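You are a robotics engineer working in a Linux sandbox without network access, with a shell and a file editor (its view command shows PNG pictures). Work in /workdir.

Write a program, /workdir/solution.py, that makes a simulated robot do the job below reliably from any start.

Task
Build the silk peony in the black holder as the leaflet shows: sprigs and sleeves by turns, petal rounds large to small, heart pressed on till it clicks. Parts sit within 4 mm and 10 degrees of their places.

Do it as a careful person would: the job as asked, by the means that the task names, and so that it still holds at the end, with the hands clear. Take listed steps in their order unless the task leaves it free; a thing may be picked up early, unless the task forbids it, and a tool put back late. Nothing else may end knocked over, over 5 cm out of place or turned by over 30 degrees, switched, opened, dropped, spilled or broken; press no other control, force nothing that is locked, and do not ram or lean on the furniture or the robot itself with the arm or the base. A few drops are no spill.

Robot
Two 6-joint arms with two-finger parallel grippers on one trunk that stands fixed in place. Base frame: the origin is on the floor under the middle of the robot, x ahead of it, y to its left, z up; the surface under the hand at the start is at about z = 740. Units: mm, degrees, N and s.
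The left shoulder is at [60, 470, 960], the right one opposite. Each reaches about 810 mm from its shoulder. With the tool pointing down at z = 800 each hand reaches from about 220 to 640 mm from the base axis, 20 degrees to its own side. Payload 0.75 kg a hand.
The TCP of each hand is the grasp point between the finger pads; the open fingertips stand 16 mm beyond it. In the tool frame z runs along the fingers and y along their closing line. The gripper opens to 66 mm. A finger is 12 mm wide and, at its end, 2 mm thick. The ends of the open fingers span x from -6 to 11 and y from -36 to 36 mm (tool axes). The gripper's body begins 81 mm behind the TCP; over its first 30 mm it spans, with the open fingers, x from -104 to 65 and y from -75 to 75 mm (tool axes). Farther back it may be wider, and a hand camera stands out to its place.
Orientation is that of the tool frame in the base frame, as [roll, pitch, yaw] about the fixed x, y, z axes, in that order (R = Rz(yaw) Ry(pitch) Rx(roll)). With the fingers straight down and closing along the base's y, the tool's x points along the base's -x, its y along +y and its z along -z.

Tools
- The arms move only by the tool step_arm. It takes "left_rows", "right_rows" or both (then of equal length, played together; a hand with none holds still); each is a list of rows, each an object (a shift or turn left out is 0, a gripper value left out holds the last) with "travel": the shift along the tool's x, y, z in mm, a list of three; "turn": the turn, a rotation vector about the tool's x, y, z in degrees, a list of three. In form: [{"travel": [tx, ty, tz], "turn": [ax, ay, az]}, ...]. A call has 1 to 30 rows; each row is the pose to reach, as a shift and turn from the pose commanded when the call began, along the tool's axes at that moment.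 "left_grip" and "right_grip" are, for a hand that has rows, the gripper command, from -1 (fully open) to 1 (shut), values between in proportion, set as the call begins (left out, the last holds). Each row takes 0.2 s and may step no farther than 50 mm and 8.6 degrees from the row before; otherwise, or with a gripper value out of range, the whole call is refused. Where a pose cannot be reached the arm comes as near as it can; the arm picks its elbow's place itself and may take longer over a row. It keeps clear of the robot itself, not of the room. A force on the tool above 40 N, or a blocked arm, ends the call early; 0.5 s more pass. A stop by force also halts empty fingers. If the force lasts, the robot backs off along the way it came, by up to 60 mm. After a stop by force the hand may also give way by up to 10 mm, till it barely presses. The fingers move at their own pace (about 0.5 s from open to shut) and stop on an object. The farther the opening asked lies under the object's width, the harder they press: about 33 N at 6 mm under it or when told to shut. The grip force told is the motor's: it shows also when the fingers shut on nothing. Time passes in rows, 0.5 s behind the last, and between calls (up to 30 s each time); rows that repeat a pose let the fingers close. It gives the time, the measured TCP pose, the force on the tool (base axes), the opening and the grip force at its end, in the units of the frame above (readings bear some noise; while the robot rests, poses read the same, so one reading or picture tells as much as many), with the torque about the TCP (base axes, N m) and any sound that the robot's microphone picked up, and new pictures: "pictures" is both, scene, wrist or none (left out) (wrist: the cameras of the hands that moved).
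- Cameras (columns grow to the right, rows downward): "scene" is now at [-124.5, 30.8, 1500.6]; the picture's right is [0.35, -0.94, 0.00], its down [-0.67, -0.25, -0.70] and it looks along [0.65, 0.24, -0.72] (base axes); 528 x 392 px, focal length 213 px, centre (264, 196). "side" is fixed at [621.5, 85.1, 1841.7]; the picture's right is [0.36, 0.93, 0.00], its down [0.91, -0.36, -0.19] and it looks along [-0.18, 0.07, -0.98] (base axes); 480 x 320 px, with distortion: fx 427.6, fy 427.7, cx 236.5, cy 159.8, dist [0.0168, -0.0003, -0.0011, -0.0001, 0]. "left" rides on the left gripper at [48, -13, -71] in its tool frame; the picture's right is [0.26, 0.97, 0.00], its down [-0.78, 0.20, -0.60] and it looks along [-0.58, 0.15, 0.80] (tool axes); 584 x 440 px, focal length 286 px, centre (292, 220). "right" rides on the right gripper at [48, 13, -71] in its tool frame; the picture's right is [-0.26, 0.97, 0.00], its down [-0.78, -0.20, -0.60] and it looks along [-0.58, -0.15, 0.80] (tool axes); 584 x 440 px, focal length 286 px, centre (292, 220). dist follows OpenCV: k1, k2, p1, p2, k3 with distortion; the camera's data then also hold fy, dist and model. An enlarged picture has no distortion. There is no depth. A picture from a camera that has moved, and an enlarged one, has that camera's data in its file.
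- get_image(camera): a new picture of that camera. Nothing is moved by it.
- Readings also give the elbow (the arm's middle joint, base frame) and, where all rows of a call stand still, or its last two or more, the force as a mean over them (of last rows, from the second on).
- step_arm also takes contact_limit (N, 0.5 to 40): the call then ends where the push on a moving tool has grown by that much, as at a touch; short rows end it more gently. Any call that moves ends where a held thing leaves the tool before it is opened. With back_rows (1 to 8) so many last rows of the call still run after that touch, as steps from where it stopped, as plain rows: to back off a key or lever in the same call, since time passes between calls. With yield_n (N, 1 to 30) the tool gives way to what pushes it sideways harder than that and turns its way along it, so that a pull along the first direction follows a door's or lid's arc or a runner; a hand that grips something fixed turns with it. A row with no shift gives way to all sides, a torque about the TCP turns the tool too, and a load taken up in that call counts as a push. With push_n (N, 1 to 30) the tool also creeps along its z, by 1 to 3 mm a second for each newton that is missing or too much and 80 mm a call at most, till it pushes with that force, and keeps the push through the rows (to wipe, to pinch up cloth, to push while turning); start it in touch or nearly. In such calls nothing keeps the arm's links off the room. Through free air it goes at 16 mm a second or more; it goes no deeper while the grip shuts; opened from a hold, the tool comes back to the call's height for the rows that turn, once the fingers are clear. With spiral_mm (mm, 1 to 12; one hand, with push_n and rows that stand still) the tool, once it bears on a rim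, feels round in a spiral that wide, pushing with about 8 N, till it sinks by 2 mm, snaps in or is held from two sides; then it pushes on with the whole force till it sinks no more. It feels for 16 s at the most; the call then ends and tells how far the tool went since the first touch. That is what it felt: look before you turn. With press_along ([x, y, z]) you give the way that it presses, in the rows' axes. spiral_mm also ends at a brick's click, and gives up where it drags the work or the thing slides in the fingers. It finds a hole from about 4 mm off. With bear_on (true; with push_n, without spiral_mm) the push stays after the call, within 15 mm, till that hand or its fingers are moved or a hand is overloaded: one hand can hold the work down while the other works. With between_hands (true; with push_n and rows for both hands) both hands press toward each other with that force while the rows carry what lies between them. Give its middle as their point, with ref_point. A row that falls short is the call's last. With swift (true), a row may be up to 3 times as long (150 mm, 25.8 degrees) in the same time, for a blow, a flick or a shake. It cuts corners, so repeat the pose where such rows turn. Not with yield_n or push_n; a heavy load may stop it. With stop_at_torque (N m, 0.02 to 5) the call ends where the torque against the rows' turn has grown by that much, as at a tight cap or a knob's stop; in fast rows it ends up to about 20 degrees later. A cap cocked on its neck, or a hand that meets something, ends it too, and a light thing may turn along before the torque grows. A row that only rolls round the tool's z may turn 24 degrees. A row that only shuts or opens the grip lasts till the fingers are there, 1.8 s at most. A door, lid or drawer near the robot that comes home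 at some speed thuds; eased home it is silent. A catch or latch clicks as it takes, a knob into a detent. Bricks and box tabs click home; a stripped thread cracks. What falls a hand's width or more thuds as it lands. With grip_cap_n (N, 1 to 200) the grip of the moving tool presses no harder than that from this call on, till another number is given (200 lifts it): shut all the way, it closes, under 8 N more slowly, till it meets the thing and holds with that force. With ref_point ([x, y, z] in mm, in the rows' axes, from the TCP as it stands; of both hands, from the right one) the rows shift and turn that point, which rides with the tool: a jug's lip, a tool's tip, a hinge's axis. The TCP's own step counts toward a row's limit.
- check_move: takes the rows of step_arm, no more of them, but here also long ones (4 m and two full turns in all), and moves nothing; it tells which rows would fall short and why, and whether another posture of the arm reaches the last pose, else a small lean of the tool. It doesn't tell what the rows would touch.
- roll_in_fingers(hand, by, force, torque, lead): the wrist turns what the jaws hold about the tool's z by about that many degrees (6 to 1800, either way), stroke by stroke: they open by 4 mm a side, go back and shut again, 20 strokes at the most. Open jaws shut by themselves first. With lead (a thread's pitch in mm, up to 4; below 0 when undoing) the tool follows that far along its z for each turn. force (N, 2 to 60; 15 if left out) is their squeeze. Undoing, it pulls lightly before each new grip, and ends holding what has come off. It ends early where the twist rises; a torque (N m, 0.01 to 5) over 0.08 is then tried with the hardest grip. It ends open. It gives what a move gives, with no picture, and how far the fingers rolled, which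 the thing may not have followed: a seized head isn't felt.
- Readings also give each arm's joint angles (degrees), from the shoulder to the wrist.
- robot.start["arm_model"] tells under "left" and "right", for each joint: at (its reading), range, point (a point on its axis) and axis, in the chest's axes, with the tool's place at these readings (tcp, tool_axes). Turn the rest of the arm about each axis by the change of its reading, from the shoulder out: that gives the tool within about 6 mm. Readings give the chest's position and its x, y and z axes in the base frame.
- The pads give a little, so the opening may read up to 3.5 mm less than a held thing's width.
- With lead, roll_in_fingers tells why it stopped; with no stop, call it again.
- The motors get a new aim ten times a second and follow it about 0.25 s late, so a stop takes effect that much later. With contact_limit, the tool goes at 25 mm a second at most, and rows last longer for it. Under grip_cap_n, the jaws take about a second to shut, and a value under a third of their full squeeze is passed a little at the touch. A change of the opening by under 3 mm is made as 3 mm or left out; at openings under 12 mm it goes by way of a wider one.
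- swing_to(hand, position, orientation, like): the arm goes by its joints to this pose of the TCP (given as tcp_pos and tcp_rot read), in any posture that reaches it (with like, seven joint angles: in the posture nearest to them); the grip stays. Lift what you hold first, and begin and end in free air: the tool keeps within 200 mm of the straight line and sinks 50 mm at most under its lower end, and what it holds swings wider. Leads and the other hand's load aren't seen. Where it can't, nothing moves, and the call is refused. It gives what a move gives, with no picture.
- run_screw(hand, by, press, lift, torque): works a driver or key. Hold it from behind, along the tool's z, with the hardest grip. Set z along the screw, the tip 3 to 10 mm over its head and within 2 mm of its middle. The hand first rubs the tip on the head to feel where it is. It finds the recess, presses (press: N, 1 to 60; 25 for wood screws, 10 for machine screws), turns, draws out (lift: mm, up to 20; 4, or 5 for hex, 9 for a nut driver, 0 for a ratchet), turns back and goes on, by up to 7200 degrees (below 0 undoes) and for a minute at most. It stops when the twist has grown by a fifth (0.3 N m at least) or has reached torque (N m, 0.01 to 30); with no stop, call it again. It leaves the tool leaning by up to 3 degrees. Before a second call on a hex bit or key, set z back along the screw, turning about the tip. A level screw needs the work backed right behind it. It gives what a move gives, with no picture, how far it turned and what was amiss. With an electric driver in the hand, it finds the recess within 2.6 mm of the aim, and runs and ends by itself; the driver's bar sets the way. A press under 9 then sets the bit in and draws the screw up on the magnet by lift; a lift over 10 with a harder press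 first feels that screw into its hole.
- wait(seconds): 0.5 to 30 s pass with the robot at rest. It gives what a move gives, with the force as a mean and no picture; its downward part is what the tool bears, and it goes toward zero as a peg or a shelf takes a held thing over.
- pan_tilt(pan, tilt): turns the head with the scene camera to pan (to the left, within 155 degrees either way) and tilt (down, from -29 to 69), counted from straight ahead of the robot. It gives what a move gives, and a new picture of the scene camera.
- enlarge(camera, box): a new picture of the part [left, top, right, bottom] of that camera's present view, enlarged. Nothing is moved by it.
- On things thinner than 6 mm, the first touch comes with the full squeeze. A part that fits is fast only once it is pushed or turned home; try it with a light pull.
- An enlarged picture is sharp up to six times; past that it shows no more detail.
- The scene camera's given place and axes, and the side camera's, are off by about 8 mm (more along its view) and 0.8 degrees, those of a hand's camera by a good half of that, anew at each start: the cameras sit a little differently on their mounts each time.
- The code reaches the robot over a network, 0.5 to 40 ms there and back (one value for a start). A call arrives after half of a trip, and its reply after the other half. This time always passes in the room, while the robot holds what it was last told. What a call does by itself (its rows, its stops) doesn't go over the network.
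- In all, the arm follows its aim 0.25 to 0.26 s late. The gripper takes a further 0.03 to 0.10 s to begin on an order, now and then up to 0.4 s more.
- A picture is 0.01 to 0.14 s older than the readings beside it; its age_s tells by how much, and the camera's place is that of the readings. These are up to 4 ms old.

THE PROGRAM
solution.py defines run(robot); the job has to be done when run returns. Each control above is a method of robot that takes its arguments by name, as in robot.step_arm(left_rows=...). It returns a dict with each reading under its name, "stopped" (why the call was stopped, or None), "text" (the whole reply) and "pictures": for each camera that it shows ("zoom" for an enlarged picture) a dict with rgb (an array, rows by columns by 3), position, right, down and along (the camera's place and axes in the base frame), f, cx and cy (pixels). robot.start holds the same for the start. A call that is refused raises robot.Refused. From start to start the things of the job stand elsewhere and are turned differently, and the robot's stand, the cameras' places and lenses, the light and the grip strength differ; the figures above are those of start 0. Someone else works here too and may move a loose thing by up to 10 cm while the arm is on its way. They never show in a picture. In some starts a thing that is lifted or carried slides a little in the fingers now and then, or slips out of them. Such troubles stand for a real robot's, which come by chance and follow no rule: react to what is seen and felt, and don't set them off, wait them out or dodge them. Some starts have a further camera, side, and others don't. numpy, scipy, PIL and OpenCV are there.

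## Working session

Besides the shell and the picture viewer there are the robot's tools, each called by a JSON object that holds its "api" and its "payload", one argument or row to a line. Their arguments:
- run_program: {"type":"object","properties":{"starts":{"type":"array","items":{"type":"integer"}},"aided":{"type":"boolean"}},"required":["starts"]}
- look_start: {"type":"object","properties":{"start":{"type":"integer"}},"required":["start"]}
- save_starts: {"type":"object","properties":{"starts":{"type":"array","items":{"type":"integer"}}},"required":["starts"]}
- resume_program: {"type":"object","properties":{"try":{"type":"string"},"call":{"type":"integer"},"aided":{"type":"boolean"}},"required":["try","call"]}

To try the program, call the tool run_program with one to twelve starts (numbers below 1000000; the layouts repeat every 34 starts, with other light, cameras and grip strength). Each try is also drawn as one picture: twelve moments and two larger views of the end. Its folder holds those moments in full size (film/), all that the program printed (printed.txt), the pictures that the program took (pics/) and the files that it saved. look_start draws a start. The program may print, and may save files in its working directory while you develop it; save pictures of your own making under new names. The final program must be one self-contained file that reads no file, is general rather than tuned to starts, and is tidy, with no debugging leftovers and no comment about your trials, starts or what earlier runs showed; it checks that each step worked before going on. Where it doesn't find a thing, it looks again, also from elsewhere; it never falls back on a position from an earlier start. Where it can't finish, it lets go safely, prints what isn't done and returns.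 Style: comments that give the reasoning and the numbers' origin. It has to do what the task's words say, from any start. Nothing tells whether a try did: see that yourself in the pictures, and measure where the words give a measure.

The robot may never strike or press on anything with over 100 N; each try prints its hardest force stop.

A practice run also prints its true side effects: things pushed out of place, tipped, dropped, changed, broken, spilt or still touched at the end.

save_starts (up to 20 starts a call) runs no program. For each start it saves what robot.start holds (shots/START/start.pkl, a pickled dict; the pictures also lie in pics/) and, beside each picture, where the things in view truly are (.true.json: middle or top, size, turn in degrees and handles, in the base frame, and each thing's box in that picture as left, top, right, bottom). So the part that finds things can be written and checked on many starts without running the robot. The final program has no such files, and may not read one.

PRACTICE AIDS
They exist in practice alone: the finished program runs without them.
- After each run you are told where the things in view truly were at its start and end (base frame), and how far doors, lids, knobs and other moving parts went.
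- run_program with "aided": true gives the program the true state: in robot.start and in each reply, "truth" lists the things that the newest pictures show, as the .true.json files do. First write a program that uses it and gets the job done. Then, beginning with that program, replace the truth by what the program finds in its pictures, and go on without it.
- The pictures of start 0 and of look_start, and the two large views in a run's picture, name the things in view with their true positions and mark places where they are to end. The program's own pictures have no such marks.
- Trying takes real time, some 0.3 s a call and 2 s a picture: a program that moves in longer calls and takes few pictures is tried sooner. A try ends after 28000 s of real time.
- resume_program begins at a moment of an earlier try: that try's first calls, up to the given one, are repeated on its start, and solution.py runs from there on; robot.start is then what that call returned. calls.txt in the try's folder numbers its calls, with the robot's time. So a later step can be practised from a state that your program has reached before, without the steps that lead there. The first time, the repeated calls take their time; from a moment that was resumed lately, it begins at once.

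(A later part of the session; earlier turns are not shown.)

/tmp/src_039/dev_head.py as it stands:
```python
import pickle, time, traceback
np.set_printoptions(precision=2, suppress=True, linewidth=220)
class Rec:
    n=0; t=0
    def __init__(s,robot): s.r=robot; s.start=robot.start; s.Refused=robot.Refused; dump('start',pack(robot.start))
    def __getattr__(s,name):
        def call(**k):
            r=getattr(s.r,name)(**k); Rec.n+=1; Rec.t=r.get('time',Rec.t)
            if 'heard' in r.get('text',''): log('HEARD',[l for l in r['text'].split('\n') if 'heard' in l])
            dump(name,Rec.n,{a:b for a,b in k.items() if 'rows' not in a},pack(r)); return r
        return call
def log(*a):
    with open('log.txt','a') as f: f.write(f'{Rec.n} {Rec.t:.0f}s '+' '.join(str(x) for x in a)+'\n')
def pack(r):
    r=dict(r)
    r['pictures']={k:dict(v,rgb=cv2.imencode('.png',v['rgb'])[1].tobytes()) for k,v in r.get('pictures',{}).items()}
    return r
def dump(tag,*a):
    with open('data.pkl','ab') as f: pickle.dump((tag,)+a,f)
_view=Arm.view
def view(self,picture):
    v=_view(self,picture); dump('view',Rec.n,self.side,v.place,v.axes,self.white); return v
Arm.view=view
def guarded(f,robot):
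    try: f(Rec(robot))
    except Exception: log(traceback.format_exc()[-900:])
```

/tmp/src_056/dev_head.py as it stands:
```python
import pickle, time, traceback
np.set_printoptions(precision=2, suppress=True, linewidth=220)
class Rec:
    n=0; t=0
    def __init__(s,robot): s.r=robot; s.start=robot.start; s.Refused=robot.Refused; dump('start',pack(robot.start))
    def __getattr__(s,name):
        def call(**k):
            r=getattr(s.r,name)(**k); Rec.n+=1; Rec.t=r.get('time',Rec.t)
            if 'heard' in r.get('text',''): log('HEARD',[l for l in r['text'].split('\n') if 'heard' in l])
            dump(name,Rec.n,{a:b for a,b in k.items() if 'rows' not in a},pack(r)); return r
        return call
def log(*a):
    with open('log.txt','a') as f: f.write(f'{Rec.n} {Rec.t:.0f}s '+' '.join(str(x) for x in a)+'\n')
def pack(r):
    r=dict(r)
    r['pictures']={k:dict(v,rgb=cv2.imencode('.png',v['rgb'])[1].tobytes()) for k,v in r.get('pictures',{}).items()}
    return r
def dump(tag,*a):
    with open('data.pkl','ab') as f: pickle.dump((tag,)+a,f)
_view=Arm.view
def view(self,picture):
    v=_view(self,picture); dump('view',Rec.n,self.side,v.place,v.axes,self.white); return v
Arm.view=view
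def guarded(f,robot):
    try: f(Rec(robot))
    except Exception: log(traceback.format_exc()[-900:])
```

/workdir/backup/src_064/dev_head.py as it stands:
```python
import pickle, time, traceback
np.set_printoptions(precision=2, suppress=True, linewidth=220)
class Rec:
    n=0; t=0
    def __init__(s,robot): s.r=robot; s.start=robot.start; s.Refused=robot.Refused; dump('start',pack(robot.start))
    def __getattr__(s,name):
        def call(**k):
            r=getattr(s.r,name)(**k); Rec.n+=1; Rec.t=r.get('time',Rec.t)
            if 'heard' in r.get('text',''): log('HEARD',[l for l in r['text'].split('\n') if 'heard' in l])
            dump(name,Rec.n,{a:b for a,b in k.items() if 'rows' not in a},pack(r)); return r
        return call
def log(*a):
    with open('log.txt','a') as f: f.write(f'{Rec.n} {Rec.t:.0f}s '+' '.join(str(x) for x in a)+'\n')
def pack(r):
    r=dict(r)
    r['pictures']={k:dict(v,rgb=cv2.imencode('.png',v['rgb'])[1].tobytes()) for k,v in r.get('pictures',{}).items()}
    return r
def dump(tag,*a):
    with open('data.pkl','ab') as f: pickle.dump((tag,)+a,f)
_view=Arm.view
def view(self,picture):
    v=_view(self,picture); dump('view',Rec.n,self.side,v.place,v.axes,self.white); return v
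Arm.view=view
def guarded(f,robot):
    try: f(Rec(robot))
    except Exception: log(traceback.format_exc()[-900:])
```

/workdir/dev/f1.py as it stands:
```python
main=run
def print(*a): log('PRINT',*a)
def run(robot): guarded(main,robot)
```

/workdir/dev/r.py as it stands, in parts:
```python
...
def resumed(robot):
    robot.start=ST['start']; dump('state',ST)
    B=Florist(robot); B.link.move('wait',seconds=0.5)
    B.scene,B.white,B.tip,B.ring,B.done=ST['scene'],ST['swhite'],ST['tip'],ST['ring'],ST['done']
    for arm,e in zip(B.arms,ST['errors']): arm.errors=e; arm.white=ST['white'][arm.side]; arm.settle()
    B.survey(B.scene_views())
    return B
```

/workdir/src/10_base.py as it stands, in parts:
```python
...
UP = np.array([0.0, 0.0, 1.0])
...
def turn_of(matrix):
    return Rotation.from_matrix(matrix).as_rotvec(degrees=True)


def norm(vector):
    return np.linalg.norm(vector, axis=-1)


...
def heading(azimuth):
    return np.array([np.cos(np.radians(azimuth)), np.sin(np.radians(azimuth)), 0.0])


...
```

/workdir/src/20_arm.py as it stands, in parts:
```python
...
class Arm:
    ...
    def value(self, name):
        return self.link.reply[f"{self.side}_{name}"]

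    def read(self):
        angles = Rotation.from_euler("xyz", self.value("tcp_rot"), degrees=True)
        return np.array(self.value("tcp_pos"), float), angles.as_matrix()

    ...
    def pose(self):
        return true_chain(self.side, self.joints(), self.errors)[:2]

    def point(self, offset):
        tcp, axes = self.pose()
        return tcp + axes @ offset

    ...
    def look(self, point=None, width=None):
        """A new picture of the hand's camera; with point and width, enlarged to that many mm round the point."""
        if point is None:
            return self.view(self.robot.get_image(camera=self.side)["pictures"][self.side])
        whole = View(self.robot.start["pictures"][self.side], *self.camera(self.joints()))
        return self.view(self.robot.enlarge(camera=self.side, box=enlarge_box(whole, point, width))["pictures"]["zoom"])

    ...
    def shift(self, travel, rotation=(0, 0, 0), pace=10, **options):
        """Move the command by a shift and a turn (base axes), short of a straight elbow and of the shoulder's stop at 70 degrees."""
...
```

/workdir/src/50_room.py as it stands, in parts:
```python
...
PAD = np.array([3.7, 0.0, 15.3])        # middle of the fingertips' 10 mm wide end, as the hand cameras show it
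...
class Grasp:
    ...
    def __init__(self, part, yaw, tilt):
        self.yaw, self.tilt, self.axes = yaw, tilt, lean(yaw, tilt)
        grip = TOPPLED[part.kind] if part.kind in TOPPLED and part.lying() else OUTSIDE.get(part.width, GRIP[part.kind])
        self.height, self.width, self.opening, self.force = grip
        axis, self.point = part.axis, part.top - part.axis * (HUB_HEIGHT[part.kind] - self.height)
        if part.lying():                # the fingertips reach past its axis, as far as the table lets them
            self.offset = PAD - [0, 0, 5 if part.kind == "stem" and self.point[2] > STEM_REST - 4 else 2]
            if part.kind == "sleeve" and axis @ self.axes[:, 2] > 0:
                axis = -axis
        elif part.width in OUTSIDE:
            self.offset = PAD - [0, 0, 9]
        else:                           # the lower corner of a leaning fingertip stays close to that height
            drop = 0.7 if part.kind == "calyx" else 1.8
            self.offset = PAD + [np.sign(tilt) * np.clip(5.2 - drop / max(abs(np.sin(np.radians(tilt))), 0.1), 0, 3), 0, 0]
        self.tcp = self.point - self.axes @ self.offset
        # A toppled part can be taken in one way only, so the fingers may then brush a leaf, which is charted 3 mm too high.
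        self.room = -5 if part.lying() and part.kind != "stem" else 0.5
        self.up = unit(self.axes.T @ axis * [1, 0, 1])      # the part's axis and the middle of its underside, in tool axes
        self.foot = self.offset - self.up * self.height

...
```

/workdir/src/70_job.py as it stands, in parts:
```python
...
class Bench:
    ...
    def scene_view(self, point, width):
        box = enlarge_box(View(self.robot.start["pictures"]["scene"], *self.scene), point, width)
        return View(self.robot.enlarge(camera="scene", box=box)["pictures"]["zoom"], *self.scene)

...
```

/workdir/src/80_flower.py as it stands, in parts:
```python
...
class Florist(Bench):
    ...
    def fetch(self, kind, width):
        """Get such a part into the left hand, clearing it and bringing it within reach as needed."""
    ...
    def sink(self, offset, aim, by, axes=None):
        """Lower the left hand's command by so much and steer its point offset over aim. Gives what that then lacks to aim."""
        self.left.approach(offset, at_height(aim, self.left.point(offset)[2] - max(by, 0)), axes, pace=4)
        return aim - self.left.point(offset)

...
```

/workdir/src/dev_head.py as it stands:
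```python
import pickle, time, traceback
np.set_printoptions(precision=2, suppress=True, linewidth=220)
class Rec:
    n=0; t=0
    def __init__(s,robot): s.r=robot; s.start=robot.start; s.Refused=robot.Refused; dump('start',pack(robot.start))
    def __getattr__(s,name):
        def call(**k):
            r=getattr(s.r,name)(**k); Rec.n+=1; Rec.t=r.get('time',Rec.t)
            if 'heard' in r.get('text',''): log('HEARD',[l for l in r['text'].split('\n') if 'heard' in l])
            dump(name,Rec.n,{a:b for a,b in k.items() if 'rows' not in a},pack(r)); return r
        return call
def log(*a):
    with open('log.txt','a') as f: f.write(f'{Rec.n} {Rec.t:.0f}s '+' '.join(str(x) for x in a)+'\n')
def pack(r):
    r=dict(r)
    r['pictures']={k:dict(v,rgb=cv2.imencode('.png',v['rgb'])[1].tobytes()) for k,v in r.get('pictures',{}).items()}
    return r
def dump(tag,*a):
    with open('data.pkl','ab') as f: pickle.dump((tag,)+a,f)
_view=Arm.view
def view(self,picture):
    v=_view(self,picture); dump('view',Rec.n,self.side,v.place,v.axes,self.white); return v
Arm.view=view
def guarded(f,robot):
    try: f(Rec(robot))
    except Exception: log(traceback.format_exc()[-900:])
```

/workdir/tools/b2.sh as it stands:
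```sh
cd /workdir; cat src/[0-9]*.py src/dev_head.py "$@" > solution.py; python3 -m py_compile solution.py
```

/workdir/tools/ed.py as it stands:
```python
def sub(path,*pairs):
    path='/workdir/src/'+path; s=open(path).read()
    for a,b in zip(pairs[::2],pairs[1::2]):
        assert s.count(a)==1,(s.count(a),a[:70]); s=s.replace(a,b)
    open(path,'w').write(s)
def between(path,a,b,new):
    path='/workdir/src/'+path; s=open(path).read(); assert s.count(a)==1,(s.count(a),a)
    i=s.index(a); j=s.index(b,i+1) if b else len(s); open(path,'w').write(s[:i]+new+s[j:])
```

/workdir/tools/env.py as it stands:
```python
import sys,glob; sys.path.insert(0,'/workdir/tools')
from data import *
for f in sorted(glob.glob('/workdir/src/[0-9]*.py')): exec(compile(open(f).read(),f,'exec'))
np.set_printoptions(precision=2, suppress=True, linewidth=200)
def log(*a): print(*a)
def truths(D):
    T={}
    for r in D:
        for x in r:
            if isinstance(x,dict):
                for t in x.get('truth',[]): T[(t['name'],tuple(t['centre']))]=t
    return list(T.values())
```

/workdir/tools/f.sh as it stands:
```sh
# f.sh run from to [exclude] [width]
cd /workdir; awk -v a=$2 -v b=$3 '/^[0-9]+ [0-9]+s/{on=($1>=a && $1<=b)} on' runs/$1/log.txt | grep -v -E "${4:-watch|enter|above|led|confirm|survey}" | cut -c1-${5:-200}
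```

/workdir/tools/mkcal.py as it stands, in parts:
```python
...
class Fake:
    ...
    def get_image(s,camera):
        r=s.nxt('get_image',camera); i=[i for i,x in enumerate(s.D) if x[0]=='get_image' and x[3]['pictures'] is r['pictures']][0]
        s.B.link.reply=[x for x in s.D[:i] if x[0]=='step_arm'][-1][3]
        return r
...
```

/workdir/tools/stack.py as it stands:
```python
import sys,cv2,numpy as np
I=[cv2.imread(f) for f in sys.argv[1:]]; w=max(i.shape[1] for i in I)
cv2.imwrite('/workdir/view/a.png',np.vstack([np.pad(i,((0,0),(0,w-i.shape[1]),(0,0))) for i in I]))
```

```bash
cd /workdir; cat tools/ed.py; python3 - <<'E'
exec(open('tools/ed.py').read())
between('80_flower.py','''        arm, foot, (tcp, turned) = self.left, grasp.foot, self.left.command''','''        # Steering could now pry it off.''','''        arm, foot, (tcp, turned) = self.left, grasp.foot, self.left.command
        shove = self.setbacks % 2       # a stiff heart may creep through the fingers first; a quick shove is over before that
        for _ in range(36):             # a newton a step; push fits take up to 25 N, and the robot stops at 40
            if self.link.clicked or norm(arm.value("wrist_force")) > 37 or shove and arm.value("wrist_force")[2] > 19:
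                break
            lack = self.sink(foot, aim, 2.5, axes)
            log("press", lack, arm.value("wrist_force"), round(arm.command[0][2] - arm.read()[0][2]), turn_of(arm.pose()[1] @ axes.T))
        if shove and not self.link.clicked:
            with contextlib.suppress(Trouble):      # from 19 N to about 35; a stop by force leaves the fingers holding
                arm.shift(0.8 * (arm.command[0] - tcp) - 3 * UP, 0.8 * turn_of(arm.command[1] @ turned.T), pace=50)
            log("shove", aim - arm.point(foot), arm.value("wrist_force"), round(arm.command[0][2] - arm.read()[0][2]), turn_of(arm.pose()[1] @ axes.T))
        grasp.foot = foot + grasp.up * max(aim[2] - arm.point(foot)[2] - 7.5, 0)        # it stands on the wire 7.5 mm down
''')
E
sed -n '/def press/,/def set_down/p' src/80_flower.py
```

```text
def sub(path,*pairs):
    path='/workdir/src/'+path; s=open(path).read()
    for a,b in zip(pairs[::2],pairs[1::2]):
        assert s.count(a)==1,(s.count(a),a[:70]); s=s.replace(a,b)
    open(path,'w').write(s)
def between(path,a,b,new):
    path='/workdir/src/'+path; s=open(path).read(); assert s.count(a)==1,(s.count(a),a)
    i=s.index(a); j=s.index(b,i+1) if b else len(s); open(path,'w').write(s[:i]+new+s[j:])
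    def press(self, grasp, aim, axes):
        """Push the heart home, harder and harder, till it clicks.

        It catches only if it is straight, so the fingers keep hold, and the soft wrist is turned against the load."""
        arm, foot, (tcp, turned) = self.left, grasp.foot, self.left.command
        shove = self.setbacks % 2       # a stiff heart may creep through the fingers first; a quick shove is over before that
        for _ in range(36):             # a newton a step; push fits take up to 25 N, and the robot stops at 40
            if self.link.clicked or norm(arm.value("wrist_force")) > 37 or shove and arm.value("wrist_force")[2] > 19:
                break
            lack = self.sink(foot, aim, 2.5, axes)
            log("press", lack, arm.value("wrist_force"), round(arm.command[0][2] - arm.read()[0][2]), turn_of(arm.pose()[1] @ axes.T))
        if shove and not self.link.clicked:
            with contextlib.suppress(Trouble):      # from 19 N to about 35; a stop by force leaves the fingers holding
                arm.shift(0.8 * (arm.command[0] - tcp) - 3 * UP, 0.8 * turn_of(arm.command[1] @ turned.T), pace=50)
            log("shove", aim - arm.point(foot), arm.value("wrist_force"), round(arm.command[0][2] - arm.read()[0][2]), turn_of(arm.pose()[1] @ axes.T))
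        grasp.foot = foot + grasp.up * max(aim[2] - arm.point(foot)[2] - 7.5, 0)        # it stands on the wire 7.5 mm down
        # Steering could now pry it off. On the straight way back to the unloaded command, friction keeps the hand still.
        arm.shift(tcp + 4 * UP - arm.command[0], turn_of(turned @ arm.command[1].T), pace=4)
        log("eased", aim - arm.point(foot), arm.value("wrist_force"), turn_of(arm.pose()[1] @ axes.T))
        if not self.link.clicked:       # a light pull tells: a heart that is fast lifts the flower
            before, height = self.petals_shown(), arm.point(foot)[2] + 7
            for _ in range(15):
                if arm.point(foot)[2] < height:
                    arm.approach(foot, at_height(aim, arm.point(foot)[2] + 3), axes)
            log("pulled", at_height(aim, height) - arm.point(foot), self.petals_shown() - before)
            if self.petals_shown() < before + 0.03:         # 7 mm make about 0.06
                raise Trouble("the heart did not click")

    def set_down(self):
```

```bash
cd /workdir; sh tools/f.sh 064_start247 770 850 'xxx' 200 | head -70; cat tools/state.py | cut -c1-220
```

```text
770 1044s watching [ 0.04 -0.24 10.64] True
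771 1044s sight calyx mouth [-0.02 -0.13  0.45] 0.13 end [-1.92  0.05  0.3 ] 0.08
771 1044s travel right [-10.44 -30.25 114.55  -2.46  83.73  -6.78] 1
781 1059s above 3 [ 0.36  0.24 -0.95]
782 1060s enter [-0.7   0.71 -0.85] [1.3, -0.7, 5.2]
783 1061s enter [-1.05  0.12  1.82] [1.5, -1.5, 4.9]
784 1062s enter [-0.4  -0.73  6.32] [3.0, -1.8, 3.7]
790 1069s led 78.5 [ 1.03  0.3  75.6 ]
791 1070s opened 21 20.7
792 1073s travel left [-13.82 -29.85 114.84   1.77  90.5    0.11] 1
794 1076s confirm ('calyx', 0) 19.5
795 1077s travel left [-10.72  44.5   79.94  33.04  13.37 -32.71] 1
799 1084s inspect 122 mm petal round [784.2  515.55 752.36] [-4.19 -1.11  4.86] 0.6247792021920057
806 1091s down [-0.21 -0.57  0.02] [0.03 0.   0.22] [4.8 5.6 6.7 6.2 6.2 5.1 6.2]
807 1092s gripped 122 mm petal round 0.0 3.665232406486805 49 [-0.76  0.   -0.65] [10.2  -0.   17.63]
807 1092s TROUBLE the 122 mm petal round was not gripped
810 1095s travel left [-13.82 -29.85 114.84   1.77  90.5    0.11] 1
814 1100s confirm ('sleeve', 0) 12.5
815 1100s confirm ('calyx', 0) 19.5
823 1100s survey [('112 mm petal round', [481.0, 381.0, 748.0]), ('122 mm petal round', [792.0, 514.0, 748.0]), ('56 mm petal round', [445.0, 51.0, 748.0]), ('70 mm petal round', [437.0, 154.0, 748.0]
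824 1105s travel left [  0.99  41.55  80.83 -36.9   12.81  43.96] 1
828 1111s inspect 122 mm petal round [787.16 517.52 754.98] [-5.23  3.86  7.48] 1.8477384853203205
838 1120s down [1.48 0.57 0.47] [-0.07 -0.62  0.15] [6.1 5.8 5.9 6.8 6.7 6.3 4.5 4.3 3.4 2. ]
839 1121s gripped 122 mm petal round 0.0 3.4116341853576335 52 [-0.79 -0.   -0.61] [ 7.53  0.   17.93]
839 1121s TROUBLE the 122 mm petal round was not gripped
842 1124s travel left [-13.82 -29.85 114.84   1.77  90.5    0.11] 1
846 1130s confirm ('sleeve', 0) 12.5
847 1130s confirm ('calyx', 0) 19.5
# state(run): calibration of a logged run
exec(open('/workdir/tools/env.py').read())
import base64,pickle,re,zlib
def dump(*a): pass
def state(run,D=None):
    D=D or load(run); L=open(f'/workdir/runs/{run}/log.txt').read()
    S=[r for r in D if r[0]=='state']
    if S: return S[0][1],D
    vals=np.array(re.search(r'calibrated \S+ \[.*?\] \[(.*?)\]',L,re.S)[1].split(),float)
    told=told_pose([r for r in D if r[0]=='pan_tilt'][0][3]['pictures']['scene'])
    tiles=[View(r[3]['pictures']['zoom'],*told) for r in D if r[0]=='enlarge' and r[2]['camera']=='scene'][:8]
    tip=[r[2] for r in D if r[0]=='foot' and r[3]!='stem']
    start={k:v for k,v in D[0][1].items() if k!='truth'}; start['pictures']={k:dict(v,rgb=np.zeros_like(v['rgb'])) for k,v in start['pictures'].items()}
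    tip=tip[0] if tip else None
    return dict(errors=vals[:36].reshape(2,18),white={r[2]:r[5] for r in D if r[0]=='view'},start=start,scene=(told[0]+vals[36:39],turn(vals[39:42])@told[1]),
                swhite=table_colour(tiles),tip=tip,ring=None if tip is None else at_height(tip,780)),D
class Still:
    Refused=KeyError
    def __init__(s,start): s.start=start
def offline(run,done,first):
    "Florist as it stood after the survey whose first tile is call first"
    st,D=state(run); B=Florist(Still(st['start'])); B.scene,B.white,B.tip,B.ring,B.done=st['scene'],st['swhite'],st['tip'],st['ring'],done
    for arm,e in zip(B.arms,st['errors']): arm.errors=e; arm.white=st['white'][arm.side]
    B.link.reply=[r[3] for r in D if r[0] in('step_arm','swing_to') and r[1]<first][-1]
    B.survey([View(r[3]['pictures']['zoom'],*B.scene) for r in D if r[0]=='enlarge' and first<=r[1]<first+8]); return B,D
def views(D,*calls):
    out=[]
    for c in calls:
        p=[r for r in D if r[0] in('enlarge','get_image') and r[1]==c][0]; v=[r for r in D if r[0]=='view' and r[1]==c][0]
        out.append(View(list(p[3]['pictures'].values())[0],v[3],v[4]))
    return out,v[5]
if sys.argv[0].endswith('state.py'):
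    st,D=state(sys.argv[1]); st=dict(st,done=int(sys.argv[2]))
    open('/workdir/dev/r.py','w').write('import base64,zlib\nST=pickle.loads(zlib.decompress(base64.b64decode(%r)))\n'%base64.b64encode(zlib.compress(pickle.dumps(st)))+'''
def resumed(robot):
    robot.start=ST['start']; dump('state',ST)
    B=Florist(robot); B.link.move('wait',seconds=0.5)
    B.scene,B.white,B.tip,B.ring,B.done=ST['scene'],ST['swhite'],ST['tip'],ST['ring'],ST['done']
    for arm,e in zip(B.arms,ST['errors']): arm.errors=e; arm.white=ST['white'][arm.side]; arm.settle()
    B.survey(B.scene_views())
    return B
''')
```

```bash
cd /workdir; cat > dev/e22.py <<'E'
def main(robot):
    B=resumed(robot); arm=B.left
    def truth(tag):
        r=robot.get_image(camera='left'); log(tag,[(t['name'],t.get('centre'),t.get('tilt'),t.get('size')) for t in r.get('truth',[]) if 'round' in t['name'] and t['centre'][0]>700],arm.point(PAD))
    cd=B.come_down
    def come_down(a,offset,point,axes,tol):
        truth('before'); m=cd(a,offset,point,axes,tol); truth('down'); arm.look(point,60); B.scene_view(point,200); log('point',point); return m
    B.come_down=come_down
    B.fetch('round',122); truth('end')
def run(robot): guarded(main,robot)
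E
python3 tools/state.py 064_start247 8; sh tools/b2.sh dev/r.py dev/e22.py
```

```text
(no output)
```

{"api": "resume_program", "payload": {
  "try": "064_start247",
  "call": 792,
  "aided": true
}}

```text
start 247: the program ran to its end; ended at 1100 s after 30 calls; force stops 0; side effects: none; picture: runs/075_start247/film.png
truly, at the start (base frame, mm): stem holder middle [550.0, 174.0, 760.0], turned 42.0 degrees; flower stem middle [343.0, 249.0, 757.0], turned 174.0 degrees; leaf sprig middle [445.0, -167.0, 746.0], turned 94.0 degrees; stem sleeve middle [337.0, 78.0, 745.0], turned -132.0 degrees; leaf sprig middle [509.0, -131.0, 746.0], turned -92.0 degrees; stem sleeve middle [322.0, -77.0, 751.0], turned -125.0 degrees; leaf sprig middle [624.0, -148.0, 746.0], turned 76.0 degrees; stem sleeve middle [375.0, -167.0, 759.0], turned -139.0 degrees; calyx middle [570.0, -83.0, 746.0], turned 94.0 degrees; petal round middle [776.0, 532.0, 747.0], turned 151.0 degrees; petal round middle [468.0, 388.0, 751.0], turned -78.0 degrees; petal round middle [497.0, 546.0, 754.0], turned -43.0 degrees; petal round middle [617.0, 358.0, 754.0], turned 44.0 degrees; petal round middle [627.0, 40.0, 753.0], turned 10.0 degrees; petal round middle [450.0, 49.0, 752.0], turned 64.0 degrees; petal round middle [534.0, 0.0, 750.0], turned -96.0 degrees
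truly, at the end (base frame, mm): stem holder middle [550.0, 174.0, 760.0], turned 42.0 degrees; flower stem middle [550.0, 174.0, 868.0], turned -68.0 degrees; leaf sprig middle [551.0, 174.0, 818.0], turned 145.0 degrees; stem sleeve middle [550.0, 174.0, 832.0], turned 148.0 degrees; leaf sprig middle [550.0, 173.0, 849.0], turned -7.0 degrees; stem sleeve middle [550.0, 173.0, 863.0], turned -93.0 degrees; leaf sprig middle [551.0, 173.0, 879.0], turned 70.0 degrees; stem sleeve middle [551.0, 174.0, 893.0], turned -101.0 degrees; calyx middle [551.0, 174.0, 910.0], turned 129.0 degrees; petal round middle [784.0, 528.0, 747.0], turned 148.0 degrees; petal round middle [468.0, 388.0, 751.0], turned -78.0 degrees; petal round middle [497.0, 546.0, 754.0], turned -43.0 degrees; petal round middle [617.0, 358.0, 754.0], turned 44.0 degrees; petal round middle [430.0, 160.0, 753.0], turned 14.0 degrees; petal round middle [439.0, 57.0, 752.0], turned 60.0 degrees; petal round middle [534.0, 0.0, 750.0], turned -96.0 degrees
```

```bash
cd /workdir; cut -c1-330 runs/075_start247/log.txt; ls runs/075_start247/pics; grep -a "calibrated" -A2 runs/064_start247/log.txt | cut -c1-500; grep -an "122" runs/064_start247/log.txt | cut -c1-200 | head -12
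```

```text
13 1083s survey [('112 mm petal round', [482.0, 381.0, 748.0]), ('122 mm petal round', [786.0, 516.0, 748.0]), ('70 mm petal round', [437.0, 154.0, 748.0]), ('98 mm petal round', [514.0, 539.0, 748.0]), ('42 mm petal round', [539.0, -8.0, 748.0]), ('56 mm petal round', [445.0, 51.0, 748.0]), ('84 mm petal round', [629.0, 349.0, 
14 1086s travel left [-10.67  44.17  80.63  34.5   13.08 -34.2 ] 1
18 1092s inspect 122 mm petal round [784.79 515.25 752.09] [-1.6  -0.41  4.59] 0.749718082438479
19 1092s before [('petal round', [776.0, 532.0, 747.0], 0, [122.0, 116.0, 13.0])] [781.21 506.1  790.87]
26 1099s down [0.36 0.24 0.47] [0.13 0.12 0.29] [4.5 5.2 5.1 6.  4.5 6.6 6.4]
27 1099s down [('petal round', [776.0, 532.0, 747.0], 0, [122.0, 116.0, 13.0])] [793.18 516.77 745.45]
29 1099s point [791.69 516.89 743.8 ]
30 1100s gripped 122 mm petal round 0.0 3.5967824623986306 49 [-0.75  0.   -0.66] [ 8.76  0.   17.71]
30 1100s Traceback (most recent call last):
  File "solution.py", line 1761, in guarded
    try: f(Rec(robot))
         ~^^^^^^^^^^^^
  File "solution.py", line 1781, in main
    B.fetch('round',122); truth('end')
    ~~~~~~~^^^^^^^^^^^^^
  File "solution.py", line 1467, in fetch
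    if not any(map(self.advance, parts)) and not any(map(self.unblock, parts)):
           ~~~^^^^^^^^^^^^^^^^^^^^^^^^^^
  File "solution.py", line 1479, in advance
    self.take(self.left, part, grasp)
    ~~~~~~~~~^^^^^^^^^^^^^^^^^^^^^^^^
  File "solution.py", line 1227, in take
    raise Trouble(f"the {part} was not gripped")
<run_path>.Trouble: the 122 mm petal round was not gripped

853_zoom.json
853_zoom.png
854_zoom.json
854_zoom.png
855_zoom.json
855_zoom.png
856_zoom.json
856_zoom.png
857_zoom.json
857_zoom.png
858_zoom.json
858_zoom.png
859_zoom.json
859_zoom.png
860_zoom.json
860_zoom.png
863_zoom.json
863_zoom.png
865_zoom.json
865_zoom.png
866_left.json
866_left.png
874_left.json
874_left.png
875_zoom.json
875_zoom.png
876_zoom.json
876_zoom.png
69 99s calibrated 0.11953847909924775 [42, 70, 25] [ 1.47  0.11 -0.66 -1.21 -5.28 -2.36 -3.58  1.59 -1.08  0.1   0.37 -0.08 -6.42  3.26  8.37  0.42 -0.45 -0.3  -2.03 -0.29  0.37  2.76  1.77  4.18  2.2   0.1  -0.83  0.18  0.1  -0.11 -5.94 -3.26  7.22 -0.18 -0.44  0.25
  3.65 -3.46 -5.61  0.15  0.03 -0.93]
69 99s blocked 70 mm petal round
1:11 7s survey [('122 mm petal round', [783.0, 537.0, 748.0]), ('112 mm petal round', [476.0, 395.0, 748.0]), ('98 mm petal round', [506.0, 554.0, 748.0]), ('70 mm petal round', [633.0, 44.0, 748.0]),
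32:69 99s survey [('122 mm petal round', [788.0, 520.0, 748.0]), ('112 mm petal round', [480.0, 382.0, 748.0]), ('98 mm petal round', [513.0, 541.0, 748.0]), ('42 mm petal round', [539.0, -6.0, 748.0]
33:69 99s survey [('112 mm petal round', [482.0, 381.0, 748.0]), ('122 mm petal round', [788.0, 517.0, 748.0]), ('98 mm petal round', [514.0, 539.0, 748.0]), ('70 mm petal round', [630.0, 30.0, 748.0]
38:70 122s travel left [35.5  54.78 55.13  1.46 40.56 91.69] 1
50:112 168s survey [('122 mm petal round', [787.0, 516.0, 748.0]), ('112 mm petal round', [482.0, 381.0, 748.0]), ('70 mm petal round', [626.0, -34.0, 748.0]), ('56 mm petal round', [455.0, 43.0, 748.
56:122 188s look 
74:180 249s survey [('122 mm petal round', [788.0, 517.0, 748.0]), ('112 mm petal round', [482.0, 381.0, 748.0]), ('70 mm petal round', [604.0, 16.0, 748.0]), ('98 mm petal round', [514.0, 539.0, 748.
179:457 620s inspect sprig [412.56 -38.82 748.75] [-2.44  0.18  0.25] 0.27228211521412243
293:749 1014s inspect calyx [420.89 -17.89 751.33] [-3.11 -5.89 -0.67] 0.06089575412290277
313:799 1084s inspect 122 mm petal round [784.2  515.55 752.36] [-4.19 -1.11  4.86] 0.6247792021920057
315:807 1092s gripped 122 mm petal round 0.0 3.665232406486805 49 [-0.76  0.   -0.65] [10.2  -0.   17.63]
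316:807 1092s TROUBLE the 122 mm petal round was not gripped
```

```bash
cd /workdir; python3 tools/stack.py runs/075_start247/pics/865_zoom.png runs/075_start247/pics/874_left.png runs/075_start247/pics/875_zoom.png runs/075_start247/pics/876_zoom.png; python3 -c "
from PIL import Image; print(Image.open('view/a.png').size)"
```

```text
(584, 1712)
```

View /workdir/view/a.png

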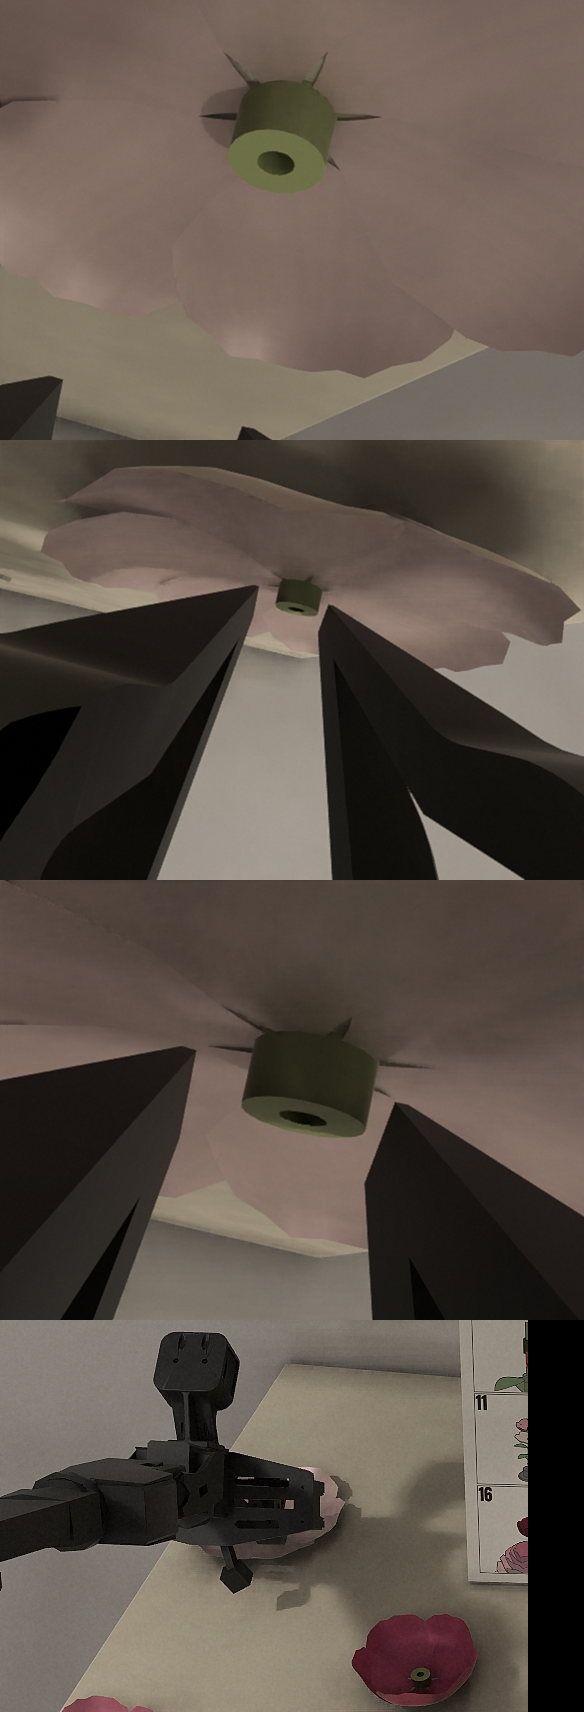

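```bash
cd /workdir; python3 - <<'E'
exec(open('tools/ed.py').read())
sub('50_room.py','''0.1), 0, 3), 0, 0]
''','''0.1), 0, 3), 0, 0]
            if part.kind in ("round", "sprig"):     # a steep fingertip rises past a low hub within 3 mm, and would squeeze it out
                self.offset -= self.axes.T @ heading(yaw) * max(tilt - 28, 0) / 6
''')
E
sed -i 's/B.fetch(.round.,122); truth(.end.)/B.step(); truth("end")/' dev/e22.py; sh tools/b2.sh dev/r.py dev/e22.py
```

```text
(no output)
```

{"api": "resume_program", "payload": {
  "try": "064_start247",
  "call": 792,
  "aided": true
}}

```text
start 247: the program ran to its end; ended at 1149 s after 62 calls; force stops 0; side effects: none; picture: runs/076_start247/film.png
truly, at the start (base frame, mm): stem holder middle [550.0, 174.0, 760.0], turned 42.0 degrees; flower stem middle [343.0, 249.0, 757.0], turned 174.0 degrees; leaf sprig middle [445.0, -167.0, 746.0], turned 94.0 degrees; stem sleeve middle [337.0, 78.0, 745.0], turned -132.0 degrees; leaf sprig middle [509.0, -131.0, 746.0], turned -92.0 degrees; stem sleeve middle [322.0, -77.0, 751.0], turned -125.0 degrees; leaf sprig middle [624.0, -148.0, 746.0], turned 76.0 degrees; stem sleeve middle [375.0, -167.0, 759.0], turned -139.0 degrees; calyx middle [570.0, -83.0, 746.0], turned 94.0 degrees; petal round middle [776.0, 532.0, 747.0], turned 151.0 degrees; petal round middle [468.0, 388.0, 751.0], turned -78.0 degrees; petal round middle [497.0, 546.0, 754.0], turned -43.0 degrees; petal round middle [617.0, 358.0, 754.0], turned 44.0 degrees; petal round middle [627.0, 40.0, 753.0], turned 10.0 degrees; petal round middle [450.0, 49.0, 752.0], turned 64.0 degrees; petal round middle [534.0, 0.0, 750.0], turned -96.0 degrees
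truly, at the end (base frame, mm): stem holder middle [550.0, 174.0, 760.0], turned 42.0 degrees; flower stem middle [550.0, 174.0, 868.0], turned -68.0 degrees; leaf sprig middle [551.0, 174.0, 818.0], turned 145.0 degrees; stem sleeve middle [550.0, 174.0, 832.0], turned 148.0 degrees; leaf sprig middle [550.0, 173.0, 849.0], turned -7.0 degrees; stem sleeve middle [550.0, 173.0, 863.0], turned -93.0 degrees; leaf sprig middle [551.0, 173.0, 879.0], turned 70.0 degrees; calyx middle [551.0, 174.0, 910.0], turned 129.0 degrees; petal round middle [550.0, 174.0, 923.0], turned 96.0 degrees; petal round middle [468.0, 388.0, 751.0], turned -78.0 degrees; petal round middle [497.0, 546.0, 754.0], turned -43.0 degrees; petal round middle [617.0, 358.0, 754.0], turned 44.0 degrees; petal round middle [430.0, 160.0, 753.0], turned 14.0 degrees; petal round middle [439.0, 57.0, 752.0], turned 60.0 degrees; petal round middle [534.0, 0.0, 750.0], turned -96.0 degrees; stamen ring middle [471.0, -243.0, 748.0], turned -133.0 degrees
```

```bash
cd /workdir; cut -c1-200 runs/076_start247/log.txt | head -40
```

```text
13 1083s survey [('122 mm petal round', [787.0, 516.0, 748.0]), ('112 mm petal round', [482.0, 381.0, 748.0]), ('56 mm petal round', [445.0, 51.0, 748.0]), ('42 mm petal round', [539.0, -8.0, 748.0]),
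14 1086s travel left [  0.82  41.42  81.12 -37.6   12.7   44.69] 1
18 1092s inspect 122 mm petal round [779.97 518.77 756.46] [-7.42  3.12  8.96] 1.6523022592701768
19 1092s before [('petal round', [776.0, 532.0, 747.0], 0, [122.0, 116.0, 13.0])] [787.67 518.9  790.89]
26 1099s down [ 0.98  0.67 -0.41] [-0.11  0.38  0.2 ] [5.3 6.  5.8 7.2 6.  6.4 6.8]
27 1099s down [('petal round', [776.0, 532.0, 747.0], 0, [122.0, 116.0, 13.0])] [798.64 521.46 746.47]
29 1099s point [793.83 521.75 743.8 ]
30 1100s gripped 122 mm petal round 11.7 3.591853965015774 52 [-0.79  0.   -0.61] [12.6   0.   14.89]
31 1102s travel left [ 19.58  19.3   77.17  44.3   53.52 -57.08] 2
35 1108s watch [(10, 205), (85, 205)]
35 1108s travel right [ 34.75  52.68  48.76  80.8   49.41 -99.39] 1
37 1114s watching [-1.05 -0.34  0.24] True
38 1114s travel right [ 73.47  54.51  45.46 -85.61  46.67  88.5 ] 2
40 1121s watching [-0.77 -0.99  7.26] True
41 1121s sight 122 mm petal round mouth [ 0.38 -0.11  0.57] 0.03 end [ 1.38 -3.89 -1.48] 0.0
41 1121s travel right [-10.44 -30.25 114.55  -2.46  83.73  -6.77] 2
49 1134s above 1 [-0.35 -0.04 -2.07]
50 1135s enter [-0.74  0.42 -0.86] [1.6, 1.6, 4.4]
51 1136s enter [ 0.28 -0.25  2.64] [2.0, -0.7, 4.3]
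52 1136s enter [ 0.69 -0.38  5.56] [1.5, 0.3, 4.2]
57 1143s led 66.5 [ 0.82 -0.06 65.88]
58 1144s opened 21 21.6
59 1146s travel left [-13.83 -29.84 114.84   1.78  90.49   0.1 ] 1
61 1149s confirm ('round', 122) 13.0
62 1149s end [] [ 292.25  519.13 1059.64]
```

```bash
cd /workdir; cat tools/dry.sh; nproc; time sh tools/dry.sh 0 1 2 3 4 5 6 7 8 9 10 11 12 13 14 15 16 17 18 19 21 22 28 31 32 2>&1 | cut -c1-200 | tail -40
```

```text
cd /workdir; export OMP_NUM_THREADS=1 OPENBLAS_NUM_THREADS=1
echo "$@" | tr ' ' '\n' | timeout 570 xargs -P2 -n1 timeout 200 python3 -W ignore tools/dry.py 2>&1 | cut -c1-200
2
0 ok takes 25 draws 0 blocked ['42 mm', '70 mm'] troubles [] tilt>33: 3 29s
1 ok takes 26 draws 1 blocked ['70 mm'] troubles [] tilt>33: 2 31s
2 ok takes 26 draws 0 blocked [] troubles [] tilt>33: 16 29s
3 ok takes 24 draws 0 blocked [] troubles [] tilt>33: 3 32s
5 ok takes 25 draws 0 blocked [] troubles [] tilt>33: 0 28s
6 ok takes 25 draws 0 blocked ['70 mm', 'stame'] troubles [] tilt>33: 1 32s
4 ok takes 29 draws 0 blocked ['42 mm', 'sleev', 'sprig'] troubles [] tilt>33: 2 64s
8 ok takes 27 draws 1 blocked ['70 mm', 'sleev'] troubles [] tilt>33: 2 38s
7 ok takes 28 draws 0 blocked ['70 mm', '84 mm'] troubles [] tilt>33: 2 50s
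9 ok takes 23 draws 1 blocked ['70 mm'] troubles [] tilt>33: 2 28s
10 ok takes 24 draws 1 blocked ['70 mm'] troubles [] tilt>33: 5 31s
12 ok takes 24 draws 1 blocked ['70 mm'] troubles [] tilt>33: 3 33s
11 ok takes 29 draws 0 blocked ['70 mm', 'sleev', 'sprig'] troubles [] tilt>33: 4 61s
13 ok takes 25 draws 0 blocked ['70 mm'] troubles [] tilt>33: 10 37s
15 ok takes 25 draws 0 blocked ['sprig'] troubles [] tilt>33: 3 37s
14 ok takes 32 draws 0 blocked ['70 mm', 'sprig'] troubles [] tilt>33: 17 84s
16 ok takes 27 draws 1 blocked ['70 mm', 'stame'] troubles [] tilt>33: 2 44s
17 ok takes 25 draws 0 blocked [] troubles [] tilt>33: 15 32s
19 ok takes 24 draws 1 blocked ['70 mm', 'sleev', 'stame'] troubles [] tilt>33: 4 35s
18 ok takes 30 draws 0 blocked ['70 mm', 'sprig'] troubles [] tilt>33: 5 62s
21 ok takes 25 draws 1 blocked ['70 mm', 'stame'] troubles [] tilt>33: 3 36s
22 ok takes 25 draws 1 blocked ['70 mm', '84 mm'] troubles [] tilt>33: 4 34s
28 ok takes 25 draws 1 blocked ['70 mm', 'sprig'] troubles [] tilt>33: 16 38s
31 ok takes 26 draws 0 blocked [] troubles [] tilt>33: 16 36s
32 ok takes 25 draws 1 blocked ['70 mm'] troubles [] tilt>33: 15 34s
real	8m33.405s
user	16m14.924s
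sys	0m20.132s
```

```bash
cd /workdir; cp -r src backup/src_076; sh tools/b2.sh dev/f1.py
```

```text
(no output)
```

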